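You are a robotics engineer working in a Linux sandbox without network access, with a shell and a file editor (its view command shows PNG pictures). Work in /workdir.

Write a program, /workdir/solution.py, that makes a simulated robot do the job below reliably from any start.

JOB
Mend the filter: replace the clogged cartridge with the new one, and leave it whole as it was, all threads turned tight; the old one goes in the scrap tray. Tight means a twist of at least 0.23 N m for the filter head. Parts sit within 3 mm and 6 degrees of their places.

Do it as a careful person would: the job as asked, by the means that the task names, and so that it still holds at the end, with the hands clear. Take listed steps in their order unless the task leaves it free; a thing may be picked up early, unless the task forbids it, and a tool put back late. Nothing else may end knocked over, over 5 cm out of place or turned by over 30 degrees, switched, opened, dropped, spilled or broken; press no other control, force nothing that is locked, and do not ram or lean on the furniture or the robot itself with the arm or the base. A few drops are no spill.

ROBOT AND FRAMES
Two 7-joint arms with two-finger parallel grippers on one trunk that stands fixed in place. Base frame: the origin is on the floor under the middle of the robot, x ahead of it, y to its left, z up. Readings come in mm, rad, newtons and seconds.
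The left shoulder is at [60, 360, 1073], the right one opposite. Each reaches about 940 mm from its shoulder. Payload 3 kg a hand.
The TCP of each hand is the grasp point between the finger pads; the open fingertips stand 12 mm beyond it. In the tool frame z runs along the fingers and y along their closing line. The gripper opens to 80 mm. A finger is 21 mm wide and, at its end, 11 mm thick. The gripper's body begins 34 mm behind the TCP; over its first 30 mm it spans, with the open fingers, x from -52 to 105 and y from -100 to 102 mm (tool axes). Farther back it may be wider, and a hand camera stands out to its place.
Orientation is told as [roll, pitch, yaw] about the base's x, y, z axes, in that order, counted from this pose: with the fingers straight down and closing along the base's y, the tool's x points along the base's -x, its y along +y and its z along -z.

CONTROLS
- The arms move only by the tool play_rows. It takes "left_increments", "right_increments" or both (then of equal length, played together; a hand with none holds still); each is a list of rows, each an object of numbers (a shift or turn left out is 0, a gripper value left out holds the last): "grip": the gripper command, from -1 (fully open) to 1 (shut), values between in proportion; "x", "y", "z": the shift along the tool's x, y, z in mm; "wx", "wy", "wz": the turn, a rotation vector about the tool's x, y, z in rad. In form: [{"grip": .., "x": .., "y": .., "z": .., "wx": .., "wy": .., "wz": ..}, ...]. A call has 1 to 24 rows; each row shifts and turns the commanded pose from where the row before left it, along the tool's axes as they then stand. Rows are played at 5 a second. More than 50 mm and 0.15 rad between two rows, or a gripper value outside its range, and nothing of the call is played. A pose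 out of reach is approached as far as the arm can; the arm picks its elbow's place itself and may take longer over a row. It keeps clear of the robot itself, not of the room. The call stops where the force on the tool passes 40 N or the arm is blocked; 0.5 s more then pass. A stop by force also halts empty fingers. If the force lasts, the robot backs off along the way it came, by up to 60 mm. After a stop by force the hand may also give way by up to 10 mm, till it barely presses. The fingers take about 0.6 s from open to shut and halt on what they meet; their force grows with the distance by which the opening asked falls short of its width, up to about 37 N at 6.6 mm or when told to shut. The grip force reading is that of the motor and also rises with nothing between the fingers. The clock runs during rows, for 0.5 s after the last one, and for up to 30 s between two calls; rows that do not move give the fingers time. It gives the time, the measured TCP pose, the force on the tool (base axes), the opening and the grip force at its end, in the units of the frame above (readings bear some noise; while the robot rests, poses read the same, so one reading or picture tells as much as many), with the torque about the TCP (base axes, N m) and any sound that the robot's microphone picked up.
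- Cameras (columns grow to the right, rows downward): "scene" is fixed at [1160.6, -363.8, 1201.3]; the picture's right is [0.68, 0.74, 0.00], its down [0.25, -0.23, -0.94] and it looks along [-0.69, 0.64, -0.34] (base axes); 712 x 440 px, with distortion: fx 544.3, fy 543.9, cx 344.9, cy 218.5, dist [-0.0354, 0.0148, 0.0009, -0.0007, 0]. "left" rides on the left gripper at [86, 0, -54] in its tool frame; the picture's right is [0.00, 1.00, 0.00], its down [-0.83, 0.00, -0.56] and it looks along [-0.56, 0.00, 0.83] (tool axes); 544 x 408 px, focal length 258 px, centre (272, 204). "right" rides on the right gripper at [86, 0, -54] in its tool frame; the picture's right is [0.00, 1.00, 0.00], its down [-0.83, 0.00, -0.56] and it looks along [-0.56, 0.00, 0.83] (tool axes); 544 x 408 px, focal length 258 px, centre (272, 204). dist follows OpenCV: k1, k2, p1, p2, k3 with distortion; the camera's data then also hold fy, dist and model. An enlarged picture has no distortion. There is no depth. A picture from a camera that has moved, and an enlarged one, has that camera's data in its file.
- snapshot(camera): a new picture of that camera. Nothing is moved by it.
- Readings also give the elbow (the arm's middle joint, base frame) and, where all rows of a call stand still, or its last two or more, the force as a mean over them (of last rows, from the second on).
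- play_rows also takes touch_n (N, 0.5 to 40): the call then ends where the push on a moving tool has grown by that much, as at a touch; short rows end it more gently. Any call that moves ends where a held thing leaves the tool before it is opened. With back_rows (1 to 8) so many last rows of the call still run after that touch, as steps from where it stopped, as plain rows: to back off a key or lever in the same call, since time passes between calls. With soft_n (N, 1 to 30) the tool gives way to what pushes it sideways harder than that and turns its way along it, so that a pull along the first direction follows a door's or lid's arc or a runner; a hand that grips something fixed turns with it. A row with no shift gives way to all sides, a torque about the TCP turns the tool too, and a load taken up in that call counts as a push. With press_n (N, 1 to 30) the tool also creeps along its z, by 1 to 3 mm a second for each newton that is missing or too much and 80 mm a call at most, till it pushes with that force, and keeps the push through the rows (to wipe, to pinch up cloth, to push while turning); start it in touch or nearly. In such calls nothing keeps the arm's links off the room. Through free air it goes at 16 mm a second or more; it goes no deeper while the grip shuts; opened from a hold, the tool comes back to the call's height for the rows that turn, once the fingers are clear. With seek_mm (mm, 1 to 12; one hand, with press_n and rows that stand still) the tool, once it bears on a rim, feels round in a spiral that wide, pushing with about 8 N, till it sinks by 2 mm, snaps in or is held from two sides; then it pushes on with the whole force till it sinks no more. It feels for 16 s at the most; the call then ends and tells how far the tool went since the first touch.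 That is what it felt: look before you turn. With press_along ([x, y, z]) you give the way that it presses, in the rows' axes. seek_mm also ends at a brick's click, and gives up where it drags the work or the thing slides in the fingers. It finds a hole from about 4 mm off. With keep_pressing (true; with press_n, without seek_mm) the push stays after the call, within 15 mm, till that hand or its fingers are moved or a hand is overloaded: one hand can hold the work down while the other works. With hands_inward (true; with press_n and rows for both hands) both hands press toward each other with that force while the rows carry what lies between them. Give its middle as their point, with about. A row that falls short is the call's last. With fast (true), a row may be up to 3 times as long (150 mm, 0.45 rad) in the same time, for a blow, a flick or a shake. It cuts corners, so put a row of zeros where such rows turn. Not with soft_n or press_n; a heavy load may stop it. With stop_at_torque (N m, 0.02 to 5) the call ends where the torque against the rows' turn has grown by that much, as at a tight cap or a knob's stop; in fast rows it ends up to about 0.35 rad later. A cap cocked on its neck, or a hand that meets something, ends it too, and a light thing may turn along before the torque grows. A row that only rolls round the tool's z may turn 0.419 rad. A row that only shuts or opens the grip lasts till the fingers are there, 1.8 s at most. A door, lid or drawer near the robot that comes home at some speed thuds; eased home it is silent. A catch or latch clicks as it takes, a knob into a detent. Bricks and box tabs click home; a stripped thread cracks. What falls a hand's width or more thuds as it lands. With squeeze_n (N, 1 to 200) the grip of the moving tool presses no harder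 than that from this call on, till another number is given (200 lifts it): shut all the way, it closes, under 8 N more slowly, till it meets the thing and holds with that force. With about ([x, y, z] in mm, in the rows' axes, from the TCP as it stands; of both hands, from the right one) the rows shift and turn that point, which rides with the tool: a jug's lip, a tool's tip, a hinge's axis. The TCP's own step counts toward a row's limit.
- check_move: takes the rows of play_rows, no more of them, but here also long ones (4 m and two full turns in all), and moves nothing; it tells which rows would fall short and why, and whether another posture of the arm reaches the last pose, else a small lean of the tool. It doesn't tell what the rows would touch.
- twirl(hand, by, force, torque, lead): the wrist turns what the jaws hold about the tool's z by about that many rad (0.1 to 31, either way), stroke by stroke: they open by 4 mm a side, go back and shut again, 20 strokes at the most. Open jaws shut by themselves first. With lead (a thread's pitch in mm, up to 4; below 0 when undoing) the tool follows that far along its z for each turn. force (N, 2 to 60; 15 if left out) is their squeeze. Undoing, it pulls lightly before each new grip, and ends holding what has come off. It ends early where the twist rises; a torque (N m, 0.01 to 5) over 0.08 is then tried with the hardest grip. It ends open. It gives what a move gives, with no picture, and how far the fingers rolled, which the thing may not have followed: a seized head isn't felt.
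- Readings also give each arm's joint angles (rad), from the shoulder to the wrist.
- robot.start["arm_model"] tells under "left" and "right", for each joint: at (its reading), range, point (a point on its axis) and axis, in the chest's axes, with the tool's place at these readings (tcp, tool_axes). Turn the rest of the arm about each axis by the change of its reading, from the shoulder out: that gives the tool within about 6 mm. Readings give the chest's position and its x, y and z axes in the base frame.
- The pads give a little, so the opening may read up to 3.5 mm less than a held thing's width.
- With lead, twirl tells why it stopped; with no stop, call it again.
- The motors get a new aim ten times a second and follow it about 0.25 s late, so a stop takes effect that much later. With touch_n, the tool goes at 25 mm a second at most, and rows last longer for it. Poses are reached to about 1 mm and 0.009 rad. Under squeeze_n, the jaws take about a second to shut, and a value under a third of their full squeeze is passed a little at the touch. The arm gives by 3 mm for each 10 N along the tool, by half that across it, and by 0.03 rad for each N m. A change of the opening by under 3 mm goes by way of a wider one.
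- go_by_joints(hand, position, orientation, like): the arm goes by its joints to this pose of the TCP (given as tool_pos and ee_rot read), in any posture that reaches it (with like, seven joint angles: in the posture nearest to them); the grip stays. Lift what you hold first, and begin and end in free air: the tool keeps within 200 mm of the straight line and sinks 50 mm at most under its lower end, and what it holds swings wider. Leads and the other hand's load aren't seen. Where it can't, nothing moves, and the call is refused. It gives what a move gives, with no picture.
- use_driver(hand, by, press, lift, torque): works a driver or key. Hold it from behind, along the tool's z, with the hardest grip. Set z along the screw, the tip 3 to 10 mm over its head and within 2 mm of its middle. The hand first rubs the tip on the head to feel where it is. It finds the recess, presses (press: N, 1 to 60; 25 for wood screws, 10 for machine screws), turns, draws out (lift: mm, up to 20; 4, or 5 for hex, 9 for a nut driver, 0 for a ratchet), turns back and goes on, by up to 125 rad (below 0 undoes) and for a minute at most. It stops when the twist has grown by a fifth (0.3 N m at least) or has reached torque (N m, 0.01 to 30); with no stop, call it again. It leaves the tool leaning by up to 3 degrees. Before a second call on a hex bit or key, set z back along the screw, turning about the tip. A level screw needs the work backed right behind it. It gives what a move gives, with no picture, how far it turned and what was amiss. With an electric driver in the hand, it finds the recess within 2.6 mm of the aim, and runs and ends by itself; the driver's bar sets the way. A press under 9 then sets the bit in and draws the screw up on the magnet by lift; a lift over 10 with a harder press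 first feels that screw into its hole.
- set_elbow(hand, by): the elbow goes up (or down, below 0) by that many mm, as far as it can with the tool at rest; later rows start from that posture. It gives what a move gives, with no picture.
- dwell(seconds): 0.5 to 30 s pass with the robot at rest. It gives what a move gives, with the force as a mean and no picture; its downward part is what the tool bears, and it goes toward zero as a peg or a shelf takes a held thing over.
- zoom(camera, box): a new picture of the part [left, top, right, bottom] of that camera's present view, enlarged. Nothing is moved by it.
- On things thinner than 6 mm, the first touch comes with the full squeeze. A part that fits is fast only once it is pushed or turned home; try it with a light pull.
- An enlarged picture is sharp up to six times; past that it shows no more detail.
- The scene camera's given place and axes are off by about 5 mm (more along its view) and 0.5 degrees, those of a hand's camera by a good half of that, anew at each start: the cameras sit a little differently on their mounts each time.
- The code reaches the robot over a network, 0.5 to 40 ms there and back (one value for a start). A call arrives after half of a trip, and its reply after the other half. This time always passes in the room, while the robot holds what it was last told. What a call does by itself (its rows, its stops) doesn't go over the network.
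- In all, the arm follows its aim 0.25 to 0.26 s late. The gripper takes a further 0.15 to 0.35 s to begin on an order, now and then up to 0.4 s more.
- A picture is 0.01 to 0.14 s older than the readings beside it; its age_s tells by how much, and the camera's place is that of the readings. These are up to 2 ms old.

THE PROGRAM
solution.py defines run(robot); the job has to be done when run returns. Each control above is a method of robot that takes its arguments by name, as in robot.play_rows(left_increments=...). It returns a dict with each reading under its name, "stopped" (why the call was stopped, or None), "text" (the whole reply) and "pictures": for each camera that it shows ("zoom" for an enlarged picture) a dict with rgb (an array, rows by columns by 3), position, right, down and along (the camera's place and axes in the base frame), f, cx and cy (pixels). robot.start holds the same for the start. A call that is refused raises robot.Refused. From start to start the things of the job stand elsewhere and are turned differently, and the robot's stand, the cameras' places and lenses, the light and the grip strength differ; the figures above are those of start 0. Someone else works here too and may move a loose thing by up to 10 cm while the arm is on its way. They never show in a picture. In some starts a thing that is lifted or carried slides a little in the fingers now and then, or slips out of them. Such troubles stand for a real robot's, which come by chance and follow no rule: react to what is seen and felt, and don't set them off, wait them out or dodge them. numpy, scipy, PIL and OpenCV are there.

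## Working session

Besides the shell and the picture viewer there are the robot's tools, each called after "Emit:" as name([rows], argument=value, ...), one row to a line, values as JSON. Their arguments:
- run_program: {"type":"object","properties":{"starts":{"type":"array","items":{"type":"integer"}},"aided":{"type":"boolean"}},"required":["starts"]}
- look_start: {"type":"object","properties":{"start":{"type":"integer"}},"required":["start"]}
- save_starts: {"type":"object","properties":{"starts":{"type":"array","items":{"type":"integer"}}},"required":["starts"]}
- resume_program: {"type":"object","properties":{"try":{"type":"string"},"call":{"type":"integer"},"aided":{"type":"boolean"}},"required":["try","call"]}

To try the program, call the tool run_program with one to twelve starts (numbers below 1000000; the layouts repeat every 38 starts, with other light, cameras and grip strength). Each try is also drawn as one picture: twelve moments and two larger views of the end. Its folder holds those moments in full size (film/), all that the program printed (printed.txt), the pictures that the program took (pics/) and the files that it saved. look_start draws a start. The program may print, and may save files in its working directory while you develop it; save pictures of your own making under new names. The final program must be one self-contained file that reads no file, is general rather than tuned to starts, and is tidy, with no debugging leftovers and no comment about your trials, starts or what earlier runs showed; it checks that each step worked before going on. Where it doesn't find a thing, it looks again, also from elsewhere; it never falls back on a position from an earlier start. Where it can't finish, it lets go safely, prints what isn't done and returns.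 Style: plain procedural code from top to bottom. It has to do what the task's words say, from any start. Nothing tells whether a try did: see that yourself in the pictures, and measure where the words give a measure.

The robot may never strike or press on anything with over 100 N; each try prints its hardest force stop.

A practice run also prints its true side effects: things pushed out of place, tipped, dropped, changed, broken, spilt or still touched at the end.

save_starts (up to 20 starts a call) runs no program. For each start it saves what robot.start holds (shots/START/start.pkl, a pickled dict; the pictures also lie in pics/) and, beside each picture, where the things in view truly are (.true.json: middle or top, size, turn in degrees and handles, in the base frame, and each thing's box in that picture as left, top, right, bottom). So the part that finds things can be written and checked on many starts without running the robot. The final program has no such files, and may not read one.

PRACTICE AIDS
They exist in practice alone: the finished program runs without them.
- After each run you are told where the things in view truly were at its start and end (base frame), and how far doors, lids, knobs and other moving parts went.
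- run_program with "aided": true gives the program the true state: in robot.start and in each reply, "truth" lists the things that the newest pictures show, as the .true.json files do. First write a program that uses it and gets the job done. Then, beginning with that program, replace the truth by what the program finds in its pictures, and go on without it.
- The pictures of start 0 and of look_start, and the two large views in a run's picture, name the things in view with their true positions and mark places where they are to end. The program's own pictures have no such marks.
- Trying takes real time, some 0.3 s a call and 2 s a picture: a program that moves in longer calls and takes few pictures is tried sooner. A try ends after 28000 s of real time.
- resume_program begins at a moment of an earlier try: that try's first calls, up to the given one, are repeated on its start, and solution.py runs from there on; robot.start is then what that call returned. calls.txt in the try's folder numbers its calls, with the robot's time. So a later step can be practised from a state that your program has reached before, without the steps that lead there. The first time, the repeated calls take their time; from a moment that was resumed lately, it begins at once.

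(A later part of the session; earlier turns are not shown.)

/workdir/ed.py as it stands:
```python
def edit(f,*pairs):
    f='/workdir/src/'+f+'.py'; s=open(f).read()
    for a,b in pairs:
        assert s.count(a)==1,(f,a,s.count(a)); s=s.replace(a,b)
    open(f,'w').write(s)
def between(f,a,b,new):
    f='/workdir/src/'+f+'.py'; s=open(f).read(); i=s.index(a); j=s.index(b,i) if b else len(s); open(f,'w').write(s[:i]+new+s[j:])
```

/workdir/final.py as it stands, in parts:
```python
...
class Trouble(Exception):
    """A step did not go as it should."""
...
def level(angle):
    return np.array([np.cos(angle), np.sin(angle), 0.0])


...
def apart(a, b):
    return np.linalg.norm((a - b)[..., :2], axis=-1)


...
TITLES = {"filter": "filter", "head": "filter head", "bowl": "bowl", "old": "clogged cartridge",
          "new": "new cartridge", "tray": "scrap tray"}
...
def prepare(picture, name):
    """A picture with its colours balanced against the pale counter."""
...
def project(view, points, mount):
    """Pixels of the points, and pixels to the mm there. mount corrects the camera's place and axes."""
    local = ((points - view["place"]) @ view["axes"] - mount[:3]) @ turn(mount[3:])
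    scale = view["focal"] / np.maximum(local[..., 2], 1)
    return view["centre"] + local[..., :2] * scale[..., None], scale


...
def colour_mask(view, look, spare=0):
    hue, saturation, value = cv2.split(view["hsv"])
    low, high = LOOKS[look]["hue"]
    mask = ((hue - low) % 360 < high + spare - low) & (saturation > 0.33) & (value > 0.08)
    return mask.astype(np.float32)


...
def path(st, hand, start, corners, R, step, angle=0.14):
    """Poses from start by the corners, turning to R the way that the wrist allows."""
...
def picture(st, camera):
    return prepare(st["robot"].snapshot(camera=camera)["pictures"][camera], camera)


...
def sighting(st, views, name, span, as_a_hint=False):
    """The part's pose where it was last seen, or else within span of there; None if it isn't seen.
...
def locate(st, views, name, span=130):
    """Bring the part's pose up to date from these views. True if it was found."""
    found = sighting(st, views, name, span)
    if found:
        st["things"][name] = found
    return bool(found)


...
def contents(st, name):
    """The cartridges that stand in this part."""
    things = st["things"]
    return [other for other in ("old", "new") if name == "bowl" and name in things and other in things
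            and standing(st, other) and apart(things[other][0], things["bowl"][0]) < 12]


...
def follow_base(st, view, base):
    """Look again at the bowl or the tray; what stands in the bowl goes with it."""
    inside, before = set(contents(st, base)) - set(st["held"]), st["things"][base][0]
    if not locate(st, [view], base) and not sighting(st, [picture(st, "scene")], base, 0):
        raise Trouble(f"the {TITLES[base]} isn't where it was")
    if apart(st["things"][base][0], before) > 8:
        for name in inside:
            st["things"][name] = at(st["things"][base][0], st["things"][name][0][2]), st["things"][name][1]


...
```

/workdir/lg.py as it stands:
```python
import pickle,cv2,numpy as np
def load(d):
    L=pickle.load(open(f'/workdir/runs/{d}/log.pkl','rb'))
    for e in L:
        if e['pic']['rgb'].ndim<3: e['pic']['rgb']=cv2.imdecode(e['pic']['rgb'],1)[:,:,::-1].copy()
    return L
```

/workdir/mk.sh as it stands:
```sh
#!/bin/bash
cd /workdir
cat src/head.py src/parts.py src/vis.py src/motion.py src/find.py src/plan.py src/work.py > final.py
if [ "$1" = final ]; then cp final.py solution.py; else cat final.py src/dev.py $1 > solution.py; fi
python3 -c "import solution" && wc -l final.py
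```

```bash
cd /workdir && cat src/plan.py; cat src/dev.py
```

```text
# ---------------------------------------------------------------- planning

def hand_balls(opening):
    """The fingers with their sweep, the gripper, its camera and the wrist as points in the tool's frame."""
    half = opening / 2
    tips = block((-10.5, 10.5), (half - 11, half + 11), (-7, 12), 11)
    boxes = [((-10.5, 10.5), (half, half + 26), (-34, -12)),
             ((-30, 30), (0, 104), (-36, -36)), ((-33, 33), (0, 104), (-85, -50)), ((-52, -30), (0, 16), (-80, -46)),
             ((30, 80), (0, 0), (-95, -66)), ((-52, 52), (0, 95), (-130, -102)), ((-55, 55), (0, 50), (-260, -160))]
    camera = [93, 0, -64] + block((-13, 13), (0, 23), (-13, 13), 14) @ turn([0, 0.6, 0])
    points = np.vstack([tips, camera] + [block(*box, 26) for box in boxes])
    return np.pad(np.vstack([points, points[points[:, 1] > 0] * [1, -1, 1]]), ((0, 0), (0, 1)))


HAND = {opening: hand_balls(opening) for opening in (40, 56, 62, 80)}
PALM = HAND[80][HAND[80][:, 2] < -34]
HOLD = attitude(0, np.pi / 2 - 0.14)
BEHIND = np.array([66.0, 0, 0])
EVERY_YAW = np.arange(16) * np.pi / 8
LEANS = (0, 0.25, 0.5, 0.65, 0.79, 0.94, -0.25, -0.5, -0.79, -0.94)


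def placed(balls, p, R):
    balls = np.asarray(balls, float)
    return np.c_[p + balls[:, :3] @ R.T, balls[:, 3]]


def obstacles(st, skip):
    """The counter, as one huge ball, and all parts but these."""
    counter = [[st["edge"] + 1e6, 0, st["counter"] - 1e6, 1e6]]
    parts = [placed(BALLS[name], *st["things"][name]) for name in st["things"] if name not in skip]
    return np.vstack([counter] + parts)


def gaps(moving, fixed):
    """How far each moving ball is beside each fixed one, and how far above it."""
    radii = moving[:, 3:] + fixed[:, 3]
    return cdist(moving[:, :2], fixed[:, :2]) - radii, moving[:, 2:3] - fixed[:, 2] - radii


def room(moving, fixed):
    return np.maximum(*gaps(moving, fixed)).min()


def clearance(places, fixed):
    return (cdist(places[:, :2], fixed[:, :2]) - fixed[:, 3]).min(1)


def from_the_ends(st, places):
    return np.minimum(places[..., 1] - st["ends"][0], st["ends"][1] - places[..., 1])


def inland(st, places):
    """How far these places are from where the counter ends, in front or at a side."""
    return np.minimum(places[..., 0] - st["edge"], from_the_ends(st, places))


def standing(st, name):
    return tilt(st["things"][name][1]) < 0.35


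def contents(st, name):
    """The cartridges that stand in this part."""
    things = st["things"]
    return [other for other in ("old", "new") if name == "bowl" and name in things and other in things
            and standing(st, other) and apart(things[other][0], things["bowl"][0]) < 12]


def capped(st):
    """Whether the head sits on the bowl, not screwed tight."""
    return "head" in st["things"] and "head" not in st["held"] and st["things"]["head"][0][2] > st["counter"] + 110


def binned(st):
    if "old" not in st["things"]:
        return False
    (p, R), cartridge = st["things"]["tray"], placed(CARTRIDGE, *st["things"]["old"])
    return (abs((cartridge[:, :3] - p) @ R) < [52, 32, 80]).all()


def strain(st, hand, p, R, opening, fixed):
    """What speaks against this pose of the tool, or one like it that went wrong; infinite where it can't be taken."""
    lean = np.pi - tilt(R)
    if lean > 1.5 or abs(R[2, 1]) > 0.3:
        return np.inf
    wrist, outward = wrist_turn(st, hand, p, R), R[:, 2] @ level(azimuth(p - shoulder(st, hand)))
    if abs(wrist) > (WRIST_RANGE if lean < 0.95 else 2) or outward > apart(p, shoulder(st, hand)) / 1000:
        return np.inf
    low_wrist = p - 207 * R[:, 2]
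    if lean > 0.95 and inland(st, low_wrist) > 50 and apart(st["bare"], low_wrist).min() > 10:
        return np.inf
    far = max(stretch(st, hand, p + z * UP, R) for z in (0, 70))
    gap = room(placed(HAND[opening], p, R), fixed) if far < FULL_REACH else 0
    gap = min(gap, apart(p - 150 * R[:, 2], PARKED[OTHER[hand]]) - 185)
    if gap < 3:
        return np.inf
    balked = sum(max(0, np.trace(axes.T @ R) - 2.4) for place, axes in st["balked"] if apart(place, p) < 30)
    return (130 * balked + 3 * max(0, 16 - gap) + 25 * lean + 10 * (1 - outward) + 0.3 * max(0, far - 675)
            + 10 * max(0, far - REACH) + 2 * abs(wrist - 0.78 * SIDE[hand]) + 15 * max(0, abs(wrist) - 2))


def clears_palm(name, q, Q):
    """Whether the gripper's body stays off the part, with the tool at this pose in the part's frame."""
    palm, balls = placed(PALM, q, Q), np.array(BALLS[name])
    return (np.maximum(cdist(palm[:, :2], balls[:, :2]), abs(palm[:, 2:3] - balls[:, 2])) > balls[:, 3] + 2).all()


def ways_to_take(name, R):
    """The ways to take a part with these axes.

    Each is a cost, the tool's place from the part's middle, its axes, the opening to come with and the width held.
    """
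    if tilt(R) > 0.35:
        places, opening, width = FALLEN[name]
        holds = [(3 * k, z * R[:, 2] + 4 * UP, opening, width) for k, z in enumerate(places)]
        if name == "head" and abs(R[2, 0]) < 0.12:
            holds.append((0, 4 * R[:, 2] + 5 * UP, 80, 68))
        if name == "head" and abs(R[2, 0]) > 0.9:
            holds.append((0, 9 * R[:, 2], 40, 24))
        ways = [(cost, q, attitude(yaw, lean), opening, width) for cost, q, opening, width in holds
                for yaw in azimuth(R[:, 2]) + np.array([0, np.pi]) for lean in LEANS]
        return [way for way in ways if clears_palm(name, R.T @ way[1], R.T @ way[2])]
    if name in ("filter", "head"):
        yaws = azimuth(R[:, 0]) + np.arange(4) * np.pi / 2
        holds = [(0, 2.3, yaw, 40, 24) for yaw in yaws[::2]] + [(25, 2, yaw, 80, 68) for yaw in yaws[1::2]]
    else:
        holds = [(0, 36, yaw, 80, 53) if name == "bowl" else (0, 39, yaw, 62, 41.5) for yaw in EVERY_YAW]
    return [(cost, z * UP, attitude(yaw, lean), opening, width)
            for cost, z, yaw, opening, width in holds for lean in (LEANS[:1] if name == "bowl" else LEANS)]


def best_goal(st, hand, tool, part, opening, goals, fixed):
    """The cheapest goal for a part that the tool holds so: its cost and the tool's pose there."""
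    best = np.inf, None, None
    for cost, p, R in goals:
        if cost < best[0]:
            spin = R @ part[1].T
            q, Q = p + spin @ (tool[0] - part[0]), spin @ tool[1]
            cost += strain(st, hand, q, Q, opening, fixed)
            cost += 0.02 * apart(q, tool[0]) + 3 * abs(3 - np.trace(spin)) ** 0.5
            best = min(best, (cost, q, Q), key=lambda option: option[0])
    return best


def reachable(st, hand, poses):
    """Ask the arm whether it can come down to each of these poses in turn."""
    course, high = [pose(st, hand)], st["counter"] + 150
    for p, R in poses:
        course += path(st, hand, course[-1], [at(p, max(high, p[2]))], R, 1000, 1.0)[1:] + [(p, R)]
    return "every row is in reach" in st["robot"].check_move(**{hand + "_increments": rows_along(course)})["text"]


def choose_way(st, name, goals, base):
    """The hand and the way to take the part that suit both where it is and one of the goals; or None."""
    p, R = st["things"][name]
    load = [name, *contents(st, name)]
    ends = [R, R @ turn([np.pi, 0, 0])] if name in ("old", "new") and not standing(st, name) else [R]
    here = obstacles(st, load + (["bowl"] if name in contents(st, "bowl") else []))
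    there = obstacles(st, load + base)
    options = []
    for hand, R in product(st["calibrated"] if standing(st, name) else SIDE, ends):
        for cost, q, Q, opening, width in ways_to_take(name, R):
            tool = p + q, Q
            cost += strain(st, hand, *tool, opening, here) + 5 * (hand != st["out"])
            if cost < np.inf:
                more, *end = best_goal(st, hand, tool, (p, R), opening, goals, there)
                options.append((cost + more, hand, R, (q, Q, opening, width), [tool, end]))
    for cost, hand, R, way, poses in sorted(options, key=lambda option: option[0])[:8]:
        if cost < np.inf:
            use(st, hand)
            if reachable(st, hand, poses):
                st["things"][name] = p, R
                return way
    return None


def route(st, p, R):
    """Poses that carry the held part low over the counter, round or over the rest, to above this pose.

    Near the edge, a part that is high up moves straight in or out, so that it could only fall inward.
    """
    hand, start = st["out"], pose(st, st["out"])
    moving = np.vstack([HAND[st["opening"]]] + [placed(BALLS[name], *st["held"][name]) for name in st["held"]])
    fixed = obstacles(st, st["held"])
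    margin = 25 if set(st["held"]) <= {"old", "new"} else 15
    detours = st["bare"][(inland(st, st["bare"]) > 45) & (st["bare"][:, 0] < st["edge"] + 260)][::17]
    detours = detours[apart(detours, start[0]) + apart(detours, p) < apart(start[0], p) + 220]
    ways = [[]] + [[detour] for detour in detours]
    courses = [[([*way, p], R)] for way in ways]
    inward = list(product(ways, (BEHIND, BEHIND + [-15, 45 * SIDE[hand], 0])))
    if "bowl" in st["things"] and apart(st["things"]["bowl"][0], start[0]) < 20:
        courses += [[([start[0] + step], start[1]), ([*way, p], R)] for way, step in inward]
    elif "bowl" in st["things"] and apart(st["things"]["bowl"][0], p) < 20:
        courses += [[([*way, p + step], R), ([p], R)] for way, step in inward]
    options = []
    for course in courses:
        poses = [(at(start[0], p[2]), start[1])]
        for corners, Q in course:
            poses += path(st, hand, poses[-1], [at(corner, p[2]) for corner in corners], Q, 14)[1:]
        places = np.array([q for q, _ in poses])
        unknown = cdist(places[:, :2], st["bare"][:, :2]).min(1) > 25
        lifts, lowest = [], []
        for (q, Q), doubt in zip(poses, unknown):
            beside, above = gaps(placed(moving, q, Q), fixed)
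            lowest.append(15 - above[:, 0].min())
            above[:, 0] += margin - 17 - 50 * doubt
            lifts.append((margin - above[beside < 14]).max())
        lifts = maximum_filter1d(lifts, 3)
        poses = [(q + lift * UP, Q) for (q, Q), lift in zip(poses, lifts)]
        along_edge = abs(np.gradient(places[:, 1])) / 7 * (places[:, 0] < st["edge"] + 110)
        cost = np.sum(10 + (lifts - lowest) * (1 + along_edge) + np.maximum(0, 60 - inland(st, places)))
        far = np.array([stretch(st, hand, *tool) for tool in poses])
        cost += np.sum(5 * np.maximum(0, far - REACH) + 300 * np.maximum(0, far - FULL_REACH))
        options.append((cost + 0.5 * apart(places[1:], places[:-1]).sum(), poses))
    return min(options, key=lambda option: option[0])[1]


def turners(st, p):
    """The hands that can turn the head at p while the other holds the bowl, each with a cost."""
    if not 39 < p[0] - st["edge"] < 55:
        return []
    fixed = obstacles(st, ["filter", "head", "bowl", *contents(st, "bowl")])[1:]
    gap = min(room(placed(HAND[80], at(p, st["counter"] + 44), HOLD), fixed),
              room(placed(BALLS["filter"], at(p, st["counter"] + STANDS["filter"]), upright(0)), fixed))
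    far = {hand: stretch(st, hand, at(p, st["counter"] + 180), attitude(0)) for hand in SIDE}
    behind = room(placed(HEAD, at(p + BEHIND, st["counter"] + STANDS["head"]), upright(0)), fixed)
    cost = 3 * max(0, 30 - gap) + 0.5 * max(0, 20 - behind) + 2 * max(0, max(far.values()) - 680)
    cost += 0.4 * max(0, 300 - from_the_ends(st, p))
    return sorted((cost + 0.15 * abs(p[1] - 40 * SIDE[hand]), hand)
                  for hand in SIDE if gap > 4 and far[hand] < REACH + 4 and -205 < p[1] * SIDE[hand] < 105)


# Goals for a part are lists of a cost, a place and axes.

def at_the_edge(st, name):
    places = [np.array([st["edge"] + 47, y, st["counter"] + STANDS[name]]) for y in range(-190, 191, 10)]
    places = [(turners(st, p)[0][0] + 0.1 * apart(p, st["things"][name][0]), p) for p in places
              if turners(st, p) and apart(st["bare"], p).min() < 10]
    yaw = azimuth(st["things"][name][1][:, 0])
    return [(cost, p, upright(yaw + more)) for cost, p in sorted(places, key=lambda place: place[0])[:8]
            for more in EVERY_YAW[::2]]


def open_places(st, name):
    """A few bare places near the part, clear of the other things and of their ways, each with a cost."""
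    things, load = st["things"], [name, *contents(st, name)]
    spots = st["bare"][(inland(st, st["bare"]) > 55) & (st["bare"][:, 0] < st["edge"] + 240)]
    fixed = obstacles(st, load)[1:]
    gap = clearance(spots, fixed)
    cost = 0.15 * apart(spots, things[name][0]) + np.maximum(0, (60 if standing(st, name) else 130) - gap)
    cost += 0.3 * np.maximum(0, 90 - inland(st, spots)) + 0.2 * np.maximum(0, 220 - from_the_ends(st, spots))
    hands = [st["out"]] if st["held"] else SIDE
    far = np.min([[stretch(st, hand, spot + 90 * UP, attitude(0)) for spot in spots] for hand in hands], 0)
    cost += 0.5 * np.maximum(0, far - 670) + 2 * np.maximum(0, far - REACH)
    for other in things:
        if other not in load:
            cost += np.maximum(0, (105 if standing(st, other) else 200) - apart(spots, things[other][0]))
    if name == "head":
        behind = things["bowl"][0] + BEHIND
        ways = np.vstack([np.linspace(behind, things[end][0], 30) for end in ("tray", "new", "bowl")])
        cost += 0.6 * np.maximum(0, 66 - cdist(spots[:, :2], ways[:, :2]).min(1))
        cost += 4 * np.maximum(0, 128 - apart(spots, things["tray"][0]))
        cost += 0.5 * sum(np.maximum(0, 32 - clearance(between, fixed)) for between in np.linspace(behind, spots, 8))
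    cost[gap < 40] = np.inf
    places = []
    while cost.min() < np.inf and len(places) < (8 if standing(st, name) else 32):
        places.append((cost.min(), spots[cost.argmin()]))
        cost[apart(spots, places[-1][1]) < 55] = np.inf
    return places


def out_of_the_way(st, name):
    """Standing on an open place. A fallen head may be let go a little tilted, to settle by itself."""
    R = st["things"]["bowl" if name == "head" else name][1]
    rests = [(4 * abs(wrap(yaw)) * (name == "head"), STANDS[name], upright(azimuth(R[:, 0]) + yaw))
             for yaw in EVERY_YAW]
    if name == "head" and not standing(st, name):
        rests += [(80 * left, 62, upright(yaw) @ righted(st["things"][name][1], left))
                  for left in (0.3, 0.45) for yaw in EVERY_YAW]
    return [(cost + more, spot + height * UP, axes)
            for cost, spot in open_places(st, name) for more, height, axes in rests]


def laid_ready(st, name):
    """Lying on an open place with its foot away from the robot, so that a hand can stand it up from there."""
    R = st["things"][name][1]
    axes = upright(-azimuth(-R[:, 2])) @ (R if name == "head" else righted(R, np.pi / 2))
    height = max(radius - z for *_, z, radius in placed(BALLS[name], 0, axes))
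    return [(cost, spot + height * UP, upright(azimuth(spot - shoulder(st, nearest_hand(st, spot, SIDE))) + yaw) @ axes)
            for cost, spot in open_places(st, name) for yaw in (0, -0.4, 0.4, -0.8, 0.8)]


def in_the_tray(st, name):
    (p, R), floor = st["things"]["tray"], st["counter"] + TRAY_FLOOR
    if standing(st, name):
        return [(abs(x) / 3, at(p + x * R[:, 0], floor + STANDS[name]), upright(yaw))
                for x in (0, -30, 30) for yaw in EVERY_YAW]
    axes = righted(st["things"][name][1], np.pi / 2)
    return [(0, at(p, floor + 21), upright(azimuth(R[:, 0]) - azimuth(axes[:, 2]) + flip) @ axes @ turn([end, 0, 0]))
            for flip, end in product((0, np.pi), repeat=2)]


def in_the_bowl(st, name):
    p = at(st["things"]["bowl"][0], st["counter"] + BOWL_FLOOR + STANDS[name])
    return [(0, p, upright(yaw)) for yaw in EVERY_YAW]


def on_the_bowl(st, name):
    p, R = st["things"]["bowl"]
    return [(0, at(p, st["counter"] + STANDS["filter"] + THREAD_DEPTH), upright(azimuth(R[:, 0]) - THREAD_SHORTFALL))]


def back_home(st, name):
    """Where the filter stood, or the nearest place to that with room for it."""
    p, R = st["home"]
    fixed = obstacles(st, [name])[1:]
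    places = [p] + sorted(st["bare"][inland(st, st["bare"]) > 40], key=lambda place: apart(place, p))
    return [(0, next(at(q, p[2]) for q in places if room(placed(BALLS[name], at(q, p[2]), R), fixed) > 2), R)]


# ======== development wrapper (not part of the final program)
import sys, time, pickle, traceback, functools
NAMES = {'filter bowl': 'bowl', 'filter head': 'head', 'clogged cartridge': 'old', 'new cartridge': 'new', 'scrap tray': 'tray'}
DEV = dict(T={}, log=[], depth=0, st=None)
np.set_printoptions(precision=1, suppress=True, linewidth=200)
def dprint(*a):
    st = DEV['st']
    print(f"{st['now']['clock']:6.1f}" if st else '', ' ' * DEV['depth'], *a, file=DEV['f'], flush=True)
def absorb(r):
    DEV['seen'] = set()
    for t in r.get('truth') or []:
        if t['name'] in NAMES:
            k = NAMES[t['name']]; DEV['T'][k] = t; DEV['seen'].add(k)
def err(name, p, R):
    k = 'head' if name == 'filter' else name
    if k not in DEV['T']: return f"{p}"
    t = DEV['T'][k]; c = np.array(t['centre'], float)
    e = p - (22 * R[:, 2] if k == 'head' else 0) - c
    y = f" dyaw {np.degrees(wrap(azimuth(R[:, 0]) - np.radians(t['yaw']), np.pi)):.1f}" if k in ('head', 'tray') else ''
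    flag = ' <<<<' if np.linalg.norm(e) > 4 and k in DEV['seen'] else ''
    return f"{p} err {e}{y} tilt {np.degrees(tilt(R)):.0f}/{t['tilt']}{'' if k in DEV['seen'] else ' (stale)'}{flag}"
def picture(st, camera):
    r = st['robot'].snapshot(camera=camera); absorb(r); pic = r['pictures'][camera]
    DEV['log'].append(dict(camera=camera, pic=dict(pic, rgb=cv2.imencode('.jpg', np.ascontiguousarray(pic['rgb'][:, :, ::-1]), [cv2.IMWRITE_JPEG_QUALITY, 97, cv2.IMWRITE_JPEG_SAMPLING_FACTOR, cv2.IMWRITE_JPEG_SAMPLING_FACTOR_444])[1]), truth=r.get('truth'), things=dict(st['things']), held=dict(st['held']), mount=dict(st['mount']),
                           counter=st['counter'], edge=st['edge'], bare=st['bare'], caller=[f.name for f in traceback.extract_stack() if f.name not in ('inner',)][-4:-1], clock=st['now']['clock']))
    v = prepare(pic, camera); v['n'] = len(DEV['log']) - 1
    return v
def traced(fname, after=None, before=None):
    f = globals()[fname]
    @functools.wraps(f)
    def inner(st, *a, **k):
        DEV['st'] = st; t0 = time.process_time()
        if before: dprint(fname, before(st, *a, **k)); DEV['depth'] += 1
        try: r = f(st, *a, **k)
        except Exception as e:
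            if not getattr(e, 'told', 0): dprint('!!', fname, repr(e)); e.told = 1
            raise
        finally:
            if before: DEV['depth'] -= 1
        if after:
            s = after(st, r, *a, **k); dt = time.process_time() - t0
            if s is not None: dprint(fname, s, f'[{dt:.0f}s]' if dt > 2.5 and not before else '')
        return r
    globals()[fname] = inner
def tool(st, h=None):
    h = h or st['out']; p, R = pose(st, h)
    return f"{h[0]} {p} yaw {heading(R):.2f} lean {np.pi - tilt(R):.2f} w {st['now'][h + '_opening']}"
_fit = fit
def fit(*a, **k):
    r = _fit(*a, **k); DEV.setdefault('shares', []).append(round(float(r[2]), 2)); return r
_sighting = sighting
def sighting(*a, **k):
    DEV['shares'] = []; return _sighting(*a, **k)
traced('locate', lambda st, r, views, name, span=130: f"#{[v.get('n') for v in views]} {name} " + (err(name, *st['things'][name]) if r else 'NOT FOUND') + f" {DEV['shares']}")
_nm = notice_moves
def notice_moves(st, views, names):
    b = dict(st['things']); _nm(st, views, names)
    for n in names:
        if b[n] is not st['things'][n]: dprint('NOTICED', n, b[n][0], '->', err(n, *st['things'][n]))
traced('first_sight', lambda st, r: f"counter {st['counter']} " + ' | '.join(n + ' ' + err(n, *t) for n, t in st['things'].items()))
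traced('calibrate', lambda st, r, hand: f"{hand} counter {st['counter']:.1f} mount {st['mount'][hand][:3]} {np.degrees(st['mount'][hand][3:])} {err('filter', *st['things']['filter'])} {DEV['shares'][-2:]}")
traced('front_edge', lambda st, r, *a: r)
traced('survey', lambda st, r: f"bare {len(st['bare'])} ends {st['ends']} scene {st['mount']['scene'][:3]}", lambda st: '')
traced('shift', None, lambda st, name, where, base=(): f"{name} {where.__name__}")
traced('choose_way', lambda st, r, name, *a: None if r else f"{name} NONE")
traced('reachable', lambda st, r, hand, poses: None if r else f"NO {hand} {[(p, round(heading(R), 2), round(np.pi - tilt(R), 2)) for p, R in poses]}")
traced('seize', lambda st, r, name, p, *a: None if st['holder'] and abs(pose(st, st['out'])[0][2] - p[2]) < 2 else f"{name} {tool(st)} dz {pose(st, st['out'])[0][2] - p[2]:.1f}")
traced('route', lambda st, r, p, R: f"to {p} n {len(r)} z {[int(q[2] - p[2]) for q, _ in r[::3]]}")
_fs = follow_slide
def follow_slide(st, name, before, after):
    r = _fs(st, name, before, after)
    dprint(f"slide #{len(DEV['log']) - 1}", name, err(name, *st['things'][name]), before[2], after[2], after[0] - before[0], np.degrees(Rotation.from_matrix(after[1] @ before[1].T).as_rotvec()), 'SLID' * r)
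    return r
_release = release
def release(st, by):
    if by > 40: dprint('release', tool(st), [f"{n} {st['things'][n][0]}" for n in st['held']])
    _release(st, by)
traced('clamp', lambda st, r, name: tool(st, st['holder']) + f" elbows {np.linalg.norm(np.subtract(st['now']['left_elbow'], st['now']['right_elbow'])):.0f}", lambda st, name: name)
traced('undo_thread', lambda st, r: f"{tool(st)} turned {np.degrees(head_turned(st)):.0f}", lambda st: '')
traced('tighten_thread', lambda st, r: f"{r} elbows {np.linalg.norm(np.subtract(st['now']['left_elbow'], st['now']['right_elbow'])):.0f} torque {torque(st):.2f} z {st['things']['head'][0][2]:.1f} turned {np.degrees(head_turned(st)):.1f}", lambda st: f"turned {np.degrees(head_turned(st)):.1f} z {st['things']['head'][0][2]:.1f}")
traced('twist', lambda st, r, angle, step, pitch=0, **k: None if pitch or (abs(torque(st)) < 0.1 and not r) or abs(angle) < 0.05 else f"{angle:.2f} {r} T {torque(st):.2f} turned {np.degrees(head_turned(st)):.1f} z {st['things']['head'][0][2]:.1f}")
traced('nip_up', lambda st, r: f"{r} T {torque(st):.2f} turned {np.degrees(head_turned(st)):.1f}")
traced('look_over', None, lambda st: '')
traced('let_go', None, lambda st: '')
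_play = play
def play(st, hand, rows, **o):
    try: r = _play(st, hand, rows, **o)
    finally:
        n = st['now']; tot = {k: round(sum(x.get(k, 0) for x in rows), 2) for k in ('x', 'y', 'z', 'wz', 'grip')}
        print(n['clock'], hand, len(rows), {k: v for k, v in tot.items() if v}, o or '', *[f"| {h[0]} {n[h+'_tool_pos']} {n[h+'_ee_rot'][2]} F{n.get(h+'_mean force', n[h+'_force'])} M{n[h+'_moment']} w{n[h+'_opening']} e{np.array(n[h+'_elbow']).round()} q7 {n[h+'_joint angles'][6]}" for h in SIDE if h == hand or st['holder']], (n['stopped'] or '')[:90], file=DEV['v'], flush=True)
    snd = [l for l in st['now']['text'].split('\n') if 'sound' in l or 'heard' in l]
    if snd: dprint('SOUND', snd)
    if r and 'as was asked' not in st['now']['stopped']: dprint('STOP', st['now']['stopped'][:120])
    if 'seek_mm' in o: dprint('seek', tool(st), f"turned {np.degrees(head_turned(st)):.1f}")
    return r
_run = run
_adv = advance
def advance(st):
    if st['now']['clock'] > 1700: raise SystemError('too long')
    try: return _adv(st)
    except Trouble as e:
        if st['out']:
            v = picture(st, 'scene'); picture(st, st['out']); c = np.clip(project(v, pose(st, st['out'])[0][None], np.zeros(6))[0][0], [111, 81], [600, 358])
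            dprint('AT', tool(st), f"#{v['n']}", ' | '.join(f"{k} {t['centre']} y{t['yaw']} t{t['tilt']}" for k, t in DEV['T'].items()))
            try: st['robot'].zoom(camera='scene', box=[int(c[0] - 110), int(c[1] - 80), int(c[0] + 110), int(c[1] + 80)])
            except Exception: pass
        raise
def run(robot):
    DEV['f'] = open('out.txt', 'w'); DEV['v'] = open('verbose.txt', 'w'); absorb(robot.start)
    try: _run(robot)
    except Exception:
        traceback.print_exc(file=DEV['f']); print('CRASH', traceback.format_exc()[-300:])
    finally:
        dprint('END cpu', round(time.process_time()), 'pics', len(DEV['log']), ' | '.join(f"{k} {t['centre']} y{t['yaw']} t{t['tilt']}" for k, t in DEV['T'].items()))
        pickle.dump(DEV['log'], open('log.pkl', 'wb'))
```

```bash
cd /workdir && cat t_show.py; grep -n -i "bowl\|Trouble\|!!" runs/051_start237/out.txt | head -60; rm -f v/a.png; python3 t_show.py 051_start237 bowl 52 42 30; ls -la v/a.png
```

```text
import sys, numpy as np, cv2
from PIL import Image
import lg, final as F
L=lg.load(sys.argv[1]); look=sys.argv[2]; rows=[]
for n in map(int,sys.argv[3:]):
    e=L[n]; v=F.prepare(e['pic'],e['camera']); m=F.colour_mask(v,look)
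    rows.append(np.vstack([e['pic']['rgb'],np.repeat((m*255).astype(np.uint8)[...,None],3,2)]))
Image.fromarray(np.hstack(rows)).save('v/a.png')
35: 336.5  shift new in_the_bowl
40: 370.7   locate #[30] bowl [679.1  42.4 818.7] err [-3.9  0.4 -0.3] tilt 0/0 [0.38, 0.37] 
43: 388.3   locate #[31] bowl [678.6  42.4 818.7] err [-4.4  0.4 -0.3] tilt 0/0 <<<< [0.66] 
44: 388.3  shift head on_the_bowl
46: 406.5   !! seize Trouble("the filter head isn't felt where it was seen")
47: 406.5  AT l [718.1 138.5 828.2] yaw 0.38 lean 0.00 w 40.1 #34 bowl [683.0, 42.0, 819.0] y-157.0 t0 | new [683.0, 42.0, 835.0] y-109.0 t0 | head [767.0, 51.0, 814.0] y-152.0 t0 | tray [760.0, -115.0, 792.0] y0.0 t0 | old [757.0, -116.0, 834.0] y-155.0 t0
56: 472.4   locate #[42] bowl [680.5  41.  818.7] err [-2.5 -1.  -0.3] tilt 0/0 [0.46] 
58: 479.2  shift head on_the_bowl
66: 516.2  shift head on_the_bowl
71: 543.3   locate #[52] bowl NOT FOUND [0.23, 0.21] 
72: 543.3   !! shift Trouble("the bowl isn't where it was")
73: 543.3  AT l [681.3  41.  957.7] yaw -1.86 lean 0.25 w 23.7 #54 bowl [683.0, 42.0, 819.0] y-157.0 t0 | new [683.0, 42.0, 835.0] y-109.0 t0 | head [682.0, 38.0, 929.0] y74.0 t4 | tray [760.0, -115.0, 792.0] y0.0 t0 | old [757.0, -116.0, 834.0] y-155.0 t0
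83: 582.4   locate #[62] bowl [680.7  41.1 818.7] err [-2.3 -0.9 -0.3] tilt 0/0 [0.42] 
85: 589.2  shift head on_the_bowl
90: 622.1   locate #[67] bowl NOT FOUND [0.22, 0.2] 
91: 622.1   !! shift Trouble("the bowl isn't where it was")
92: 622.1  AT l [681.5  40.6 956.9] yaw -1.86 lean 0.25 w 24.0 #69 bowl [683.0, 42.0, 819.0] y-157.0 t0 | new [683.0, 42.0, 835.0] y-109.0 t0 | head [682.0, 40.0, 928.0] y74.0 t2 | tray [760.0, -115.0, 792.0] y0.0 t0 | old [757.0, -116.0, 834.0] y-155.0 t0
102: 662.0   locate #[77] bowl [679.9  41.3 818.7] err [-3.1 -0.7 -0.3] tilt 0/0 [0.42] 
104: 668.8  shift head on_the_bowl
109: 698.1   locate #[82] bowl NOT FOUND [0.23, 0.21] 
110: 698.1   !! shift Trouble("the bowl isn't where it was")
111: 698.1  AT l [679.3  42.1 958. ] yaw -1.86 lean 0.24 w 23.8 #84 bowl [683.0, 42.0, 819.0] y-157.0 t0 | new [683.0, 42.0, 835.0] y-109.0 t0 | head [679.0, 41.0, 931.0] y74.0 t0 | tray [760.0, -115.0, 792.0] y0.0 t0 | old [757.0, -116.0, 834.0] y-155.0 t0
121: 737.3   locate #[92] bowl [680.2  41.  818.7] err [-2.8 -1.  -0.3] tilt 0/0 [0.44] 
123: 744.1  shift head on_the_bowl
129: 774.1   locate #[97] bowl NOT FOUND [0.21, 0.2] 
141: 846.8   !! tighten_thread Slip('a part slipped out of the fingers')
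142: 846.8  AT l [681.5  36.9 932.4] yaw 0.34 lean 0.01 w 0.0 #103 bowl [683.0, 40.0, 819.0] y-157.0 t0 | new [683.0, 39.0, 835.0] y-111.0 t0 | head [683.0, 39.0, 887.0] y-160.0 t0 | tray [760.0, -115.0, 792.0] y0.0 t0 | old [757.0, -116.0, 834.0] y-155.0 t0
180:1388.5  END cpu 103 pics 119 bowl [755.0, 152.0, 819.0] y-157.0 t0 | new [683.0, 39.0, 835.0] y-111.0 t0 | head [755.0, 152.0, 879.0] y-157.0 t0 | tray [760.0, -115.0, 792.0] y0.0 t0 | old [757.0, -116.0, 834.0] y-155.0 t0
-rw-r--r-- 1 agent agent 674953 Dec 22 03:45 v/a.png
```

View /workdir/v/a.png

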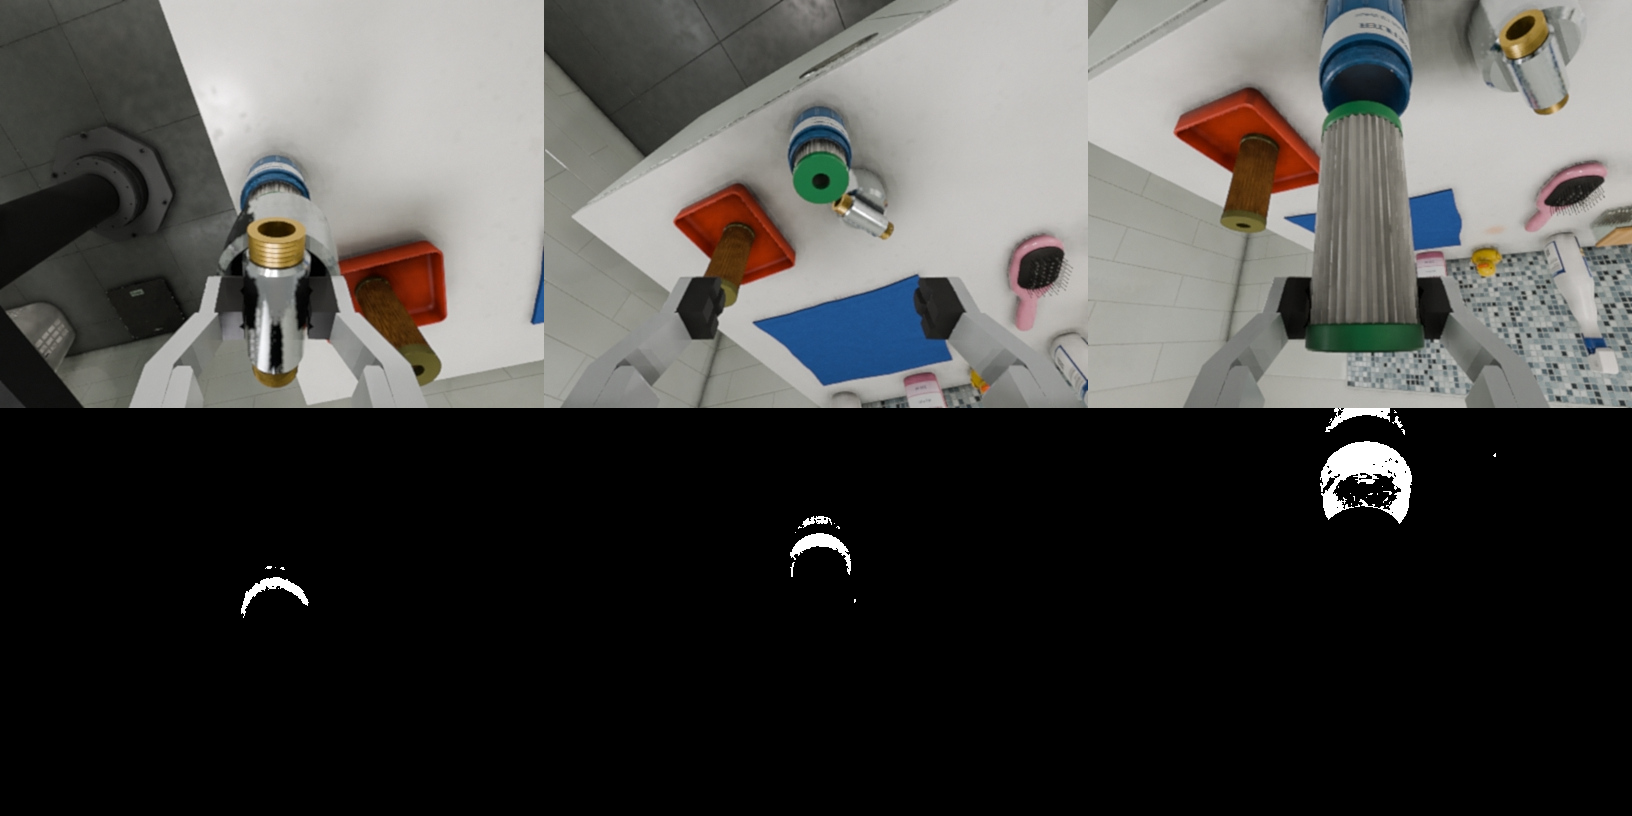

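```bash
cd /workdir && cat lg.py; cat t_crop.py; python3 - <<'E'
import lg, final as F, numpy as np
from PIL import Image
L=lg.load('051_start237')
e=L[53]; print(e['camera'], e['things']['bowl'][0], e['mount'])
v=F.prepare(e['pic'],'scene'); c=F.project(v,e['things']['bowl'][0][None],e['mount']['scene'])[0][0].astype(int)
m=F.colour_mask(v,'bowl',5)
a=e['pic']['rgb'][c[1]-70:c[1]+50,c[0]-60:c[0]+60]; b=np.repeat((m*255).astype(np.uint8)[...,None],3,2)[c[1]-70:c[1]+50,c[0]-60:c[0]+60]
Image.fromarray(np.hstack([a,b])).resize((1200,600),Image.BICUBIC).save('v/b.png')
E
```

```text
import pickle,cv2,numpy as np
def load(d):
    L=pickle.load(open(f'/workdir/runs/{d}/log.pkl','rb'))
    for e in L:
        if e['pic']['rgb'].ndim<3: e['pic']['rgb']=cv2.imdecode(e['pic']['rgb'],1)[:,:,::-1].copy()
    return L
import sys, numpy as np, cv2
from PIL import Image
import lg, final as F
L=lg.load(sys.argv[1]); look=sys.argv[2]; c=np.array(eval(sys.argv[3]),float); cols=[]
for n in map(int,sys.argv[4:]):
    e=L[n]; v=F.prepare(e['pic'],e['camera']); m=F.colour_mask(v,look)
    px,s=F.project(v,c,e['mount'][e['camera']]); h=int(55*s); x,y=px.round().astype(int)
    def crop(a): return cv2.resize(cv2.copyMakeBorder(a,400,400,400,400,0)[y+400-h:y+400+h,x+400-h:x+400+h],(300,300),interpolation=cv2.INTER_CUBIC)
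    cols.append(np.vstack([crop(e['pic']['rgb']),crop(np.repeat((m*255).astype(np.uint8)[...,None],3,2))]))
Image.fromarray(np.hstack(cols)).save('v/a.png')
scene [680.47792255  40.96131726 818.69669665] {'scene': array([-1.85866071e+00,  3.06385650e+00, -1.05365406e+01, -1.72493618e-03,
       -6.35367558e-03, -6.33493456e-04]), 'left': array([-1.17717250e+00,  1.50510864e-01, -4.66367406e+00,  6.61466963e-04,
       -3.05250582e-03, -1.21672251e-03]), 'right': array([ 5.69979149e-01, -2.25414093e+00, -5.22510185e+00,  9.05426939e-04,
       -9.16463151e-05, -3.60178572e-04])}
```

View /workdir/v/b.png

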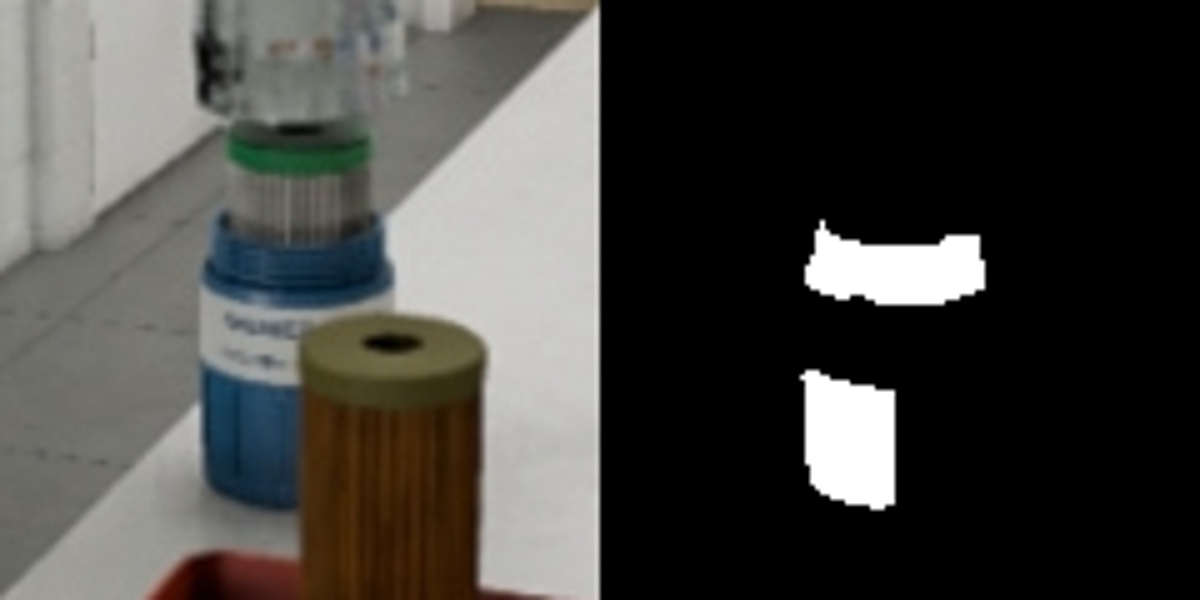

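```bash
cd /workdir && cat > t_base.py <<'E'
import lg, final as F, numpy as np, glob, os, sys
np.set_printoptions(precision=1,suppress=True)
_fit=F.fit; S=[]
def fit(*a,**k):
    r=_fit(*a,**k); S.append(round(r[2],2)); return r
F.fit=fit
for d in sorted(glob.glob('runs/04[4-9]_*')+glob.glob('runs/05*')):
    d=os.path.basename(d)
    try: L=lg.load(d)
    except Exception: continue
    for n,e in enumerate(L):
        if e['camera']=='scene' and 'follow_base' in e['caller'] and 'bowl' in e['things']:
            st=dict(things=dict(e['things']),held=e['held'],mount=e['mount'],counter=e['counter'],edge=e['edge'],bare=e['bare'],missed=[])
            v=F.prepare(e['pic'],'scene'); out=[]
            for name in ['bowl']+F.contents(st,'bowl'):
                S.clear(); r=F.sighting(st,[v],name,0); out.append((name,bool(r),list(S)))
            print(d,n,list(e['held']),out)
E
python3 t_base.py
```

```text
046_start201 31 ['new'] [('bowl', True, [np.float64(0.98)]), ('new', False, [np.float64(0.0)])]
046_start201 33 [] [('bowl', True, [np.float64(0.67)]), ('new', True, [np.float64(0.99)])]
051_start237 53 ['head'] [('bowl', True, [np.float64(0.32)]), ('new', False, [np.float64(0.52)])]
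051_start237 68 ['head'] [('bowl', False, [np.float64(0.32)]), ('new', False, [np.float64(0.52)])]
051_start237 83 ['head'] [('bowl', True, [np.float64(0.29)]), ('new', True, [np.float64(0.53)])]
051_start237 98 ['head'] [('bowl', True, [np.float64(0.38)]), ('new', True, [np.float64(0.54)])]
051_start239 40 ['new'] [('bowl', True, [np.float64(0.82)]), ('new', False, [np.float64(0.49)])]
051_start239 42 [] [('bowl', True, [np.float64(0.6)]), ('new', True, [np.float64(1.0)])]
```

```bash
cd /workdir && cat > t_base2.py <<'E'
import lg, final as F, numpy as np, glob, os, sys
np.set_printoptions(precision=2,suppress=True,linewidth=200)
for d in sorted(glob.glob('runs/0[3-5]*')):
    d=os.path.basename(d)
    try: L=lg.load(d)
    except Exception: continue
    for n,e in enumerate(L):
        if e['camera']=='scene' and 'follow_base' in e['caller'] :
            st=dict(things=dict(e['things']),held=e['held'],mount=e['mount'],counter=e['counter'],edge=e['edge'],bare=e['bare'],missed=[])
            base='tray' if 'old' in e['held'] else 'bowl'
            vs=[F.prepare(L[n-1]['pic'],L[n-1]['camera']),F.prepare(e['pic'],'scene')]
            p,R=st['things'][base]
            sl=[3,3,0.1,0.002,0.002,0.002]
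            t=[t for t in e['truth'] or [] if base in t['name']]
            print(d,n,base,list(e['held']),(p-t[0]['centre'])[:2] if t else None, round(F.fit(st,vs,base,p,R,sl)[2],2), np.array([F.fit(st,vs,base,p+r*F.level(a),R,sl)[2] for r in (20,50) for a in np.arange(6)*1.047]))
E
python3 t_base2.py
```

```text
Traceback (most recent call last):
  File "/workdir/t_base2.py", line 15, in <module>
    print(d,n,base,list(e['held']),(p-t[0]['centre'])[:2] if t else None, round(F.fit(st,vs,base,p,R,sl)[2],2), np.array([F.fit(st,vs,base,p+r*F.level(a),R,sl)[2] for r in (20,50) for a in np.arange(6)*1.047]))
                                      ~~~~^^^^^^^^^^
KeyError: 'centre'
```

```bash
cd /workdir && sed -i "s/if base in t\['name'\]\]/if base in t['name'] and 'centre' in t]/" t_base2.py && python3 t_base2.py
```

```text
032_start71 27 tray ['old'] [-1.22  1.91] 0.53 [0.54 0.53 0.53 0.53 0.51 0.51 0.13 0.53 0.53 0.13 0.5  0.51]
033_start87 52 bowl ['new'] [-0.35 -0.05] 0.47 [0.48 0.5  0.48 0.48 0.49 0.48 0.   0.01 0.02 0.02 0.04 0.01]
033_start87 54 bowl [] [-2.35  1.95] 0.46 [0.46 0.46 0.04 0.45 0.46 0.45 0.01 0.05 0.04 0.07 0.12 0.01]
034_start120 47 bowl ['head'] [-0.31  0.12] 0.22 [0.23 0.25 0.23 0.21 0.14 0.14 0.11 0.07 0.04 0.02 0.   0.1 ]
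034_start124 31 bowl ['new'] [0.86 1.  ] 0.62 [0.64 0.64 0.63 0.62 0.62 0.62 0.02 0.06 0.08 0.01 0.   0.11]
034_start125 31 bowl ['new'] [-0.38  0.5 ] 0.44 [0.44 0.44 0.44 0.44 0.44 0.44 0.   0.04 0.   0.   0.11 0.  ]
034_start125 33 bowl [] [-0.38  0.5 ] 0.43 [0.43 0.44 0.43 0.42 0.38 0.43 0.   0.03 0.04 0.05 0.15 0.02]
040_start137 31 bowl ['new'] [-1.26  1.1 ] 0.58 [0.15 0.57 0.58 0.59 0.58 0.58 0.03 0.07 0.   0.06 0.09 0.03]
040_start162 31 bowl ['new'] [ 0.73 -0.5 ] 0.59 [0.59 0.58 0.34 0.59 0.16 0.59 0.1  0.11 0.19 0.02 0.01 0.08]
040_start163 41 bowl ['new'] [-0.47 -0.75] 0.5 [0.5  0.49 0.49 0.49 0.5  0.5  0.   0.04 0.01 0.02 0.09 0.  ]
040_start163 43 bowl [] [-1.47 -0.75] 0.33 [0.31 0.31 0.32 0.33 0.3  0.33 0.02 0.02 0.04 0.04 0.14 0.01]
041_start87 40 bowl [] [-3.38  0.7 ] 0.48 [0.48 0.48 0.03 0.45 0.45 0.49 0.02 0.03 0.04 0.05 0.12 0.02]
046_start201 31 bowl ['new'] [-0.12  1.5 ] 0.52 [0.48 0.39 0.51 0.5  0.52 0.46 0.02 0.   0.12 0.01 0.03 0.14]
046_start201 33 bowl [] [-3.12  0.5 ] 0.45 [0.42 0.45 0.27 0.15 0.21 0.4  0.04 0.04 0.23 0.07 0.04 0.13]
051_start237 53 bowl ['head'] [-2.52 -1.04] 0.27 [0.25 0.23 0.23 0.18 0.29 0.27 0.   0.04 0.09 0.05 0.11 0.11]
051_start237 68 bowl ['head'] [-2.26 -0.92] 0.27 [0.26 0.24 0.25 0.18 0.27 0.27 0.01 0.04 0.09 0.08 0.11 0.11]
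051_start237 83 bowl ['head'] [-3.06 -0.7 ] 0.28 [0.27 0.28 0.24 0.18 0.27 0.26 0.02 0.04 0.09 0.08 0.11 0.11]
051_start237 98 bowl ['head'] [-2.76 -1.02] 0.29 [0.27 0.28 0.25 0.18 0.25 0.27 0.01 0.05 0.09 0.08 0.11 0.1 ]
051_start239 40 bowl ['new'] [0.26 0.6 ] 0.43 [0.43 0.43 0.43 0.43 0.43 0.43 0.05 0.02 0.05 0.04 0.06 0.08]
051_start239 42 bowl [] [0.26 0.6 ] 0.4 [0.42 0.39 0.37 0.38 0.4  0.38 0.07 0.1  0.07 0.06 0.09 0.08]
```

```bash
cd /workdir && python3 - <<'E'
s=open('t_base2.py').read()
i=s.index("            print(d,n")
s=s[:i]+"            q,_,sh=F.fit(st,vs,base,p,R,sl); print(d,n,base,list(e['held']),(p-t[0]['centre'])[:2] if t else None,(q-t[0]['centre'])[:2] if t else None, round(sh,2), round(F.apart(p,q),1))\n"
open('t_base3.py','w').write(s)
E
python3 t_base3.py
```

```text
032_start71 27 tray ['old'] [-1.22  1.91] [-1.25  1.7 ] 0.53 0.2
033_start87 52 bowl ['new'] [-0.35 -0.05] [-3.08 -2.21] 0.47 3.5
033_start87 54 bowl [] [-2.35  1.95] [-1.29  0.14] 0.46 2.1
034_start120 47 bowl ['head'] [-0.31  0.12] [-6.24 10.  ] 0.22 11.5
034_start124 31 bowl ['new'] [0.86 1.  ] [-1.88 -0.46] 0.62 3.1
034_start125 31 bowl ['new'] [-0.38  0.5 ] [-3.71 -1.37] 0.44 3.8
034_start125 33 bowl [] [-0.38  0.5 ] [-1.73  0.88] 0.43 1.4
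040_start137 31 bowl ['new'] [-1.26  1.1 ] [-2.19  1.03] 0.58 0.9
040_start162 31 bowl ['new'] [ 0.73 -0.5 ] [0.71 0.54] 0.59 1.0
040_start163 41 bowl ['new'] [-0.47 -0.75] [-4.27 -3.2 ] 0.5 4.5
040_start163 43 bowl [] [-1.47 -0.75] [-1.09  0.38] 0.33 1.2
041_start87 40 bowl [] [-3.38  0.7 ] [-1.32 -0.15] 0.48 2.2
046_start201 31 bowl ['new'] [-0.12  1.5 ] [-2.9   0.74] 0.52 2.9
046_start201 33 bowl [] [-3.12  0.5 ] [-3.21  1.02] 0.45 0.5
051_start237 53 bowl ['head'] [-2.52 -1.04] [-0.66 -9.74] 0.27 8.9
051_start237 68 bowl ['head'] [-2.26 -0.92] [-0.53 -9.87] 0.27 9.1
051_start237 83 bowl ['head'] [-3.06 -0.7 ] [ -0.43 -10.4 ] 0.28 10.0
051_start237 98 bowl ['head'] [-2.76 -1.02] [-2.53 -0.47] 0.29 0.6
051_start239 40 bowl ['new'] [0.26 0.6 ] [ 1.73 -1.83] 0.43 2.8
051_start239 42 bowl [] [0.26 0.6 ] [-1.47  1.66] 0.4 2.0
```

```bash
cd /workdir && cp -r src src_bak8 && python3 - <<'E'
from ed import *
edit('work',('''    """Look again at the bowl or the tray; what stands in the bowl goes with it."""
    inside, before = set(contents(st, base)) - set(st["held"]), st["things"][base][0]
    if not locate(st, [view], base) and not sighting(st, [picture(st, "scene")], base, 0):
        raise Trouble(f"the {TITLES[base]} isn't where it was")
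''','''    """Look again at the bowl or the tray, which may be mostly hidden; what stands in the bowl goes with it."""
    inside, (before, R) = set(contents(st, base)) - set(st["held"]), st["things"][base]
    if not locate(st, [view], base):
        p, _, share = fit(st, [view, picture(st, "scene")], base, before, R, [3, 3, 0.1, 0.002, 0.002, 0.002])
        if share < 0.14 or apart(p, before) > 15:
            raise Trouble(f"the {TITLES[base]} isn't where it was")
'''))
E
./mk.sh && awk 'length>120' final.py | head
```

```text
1525 final.py
```

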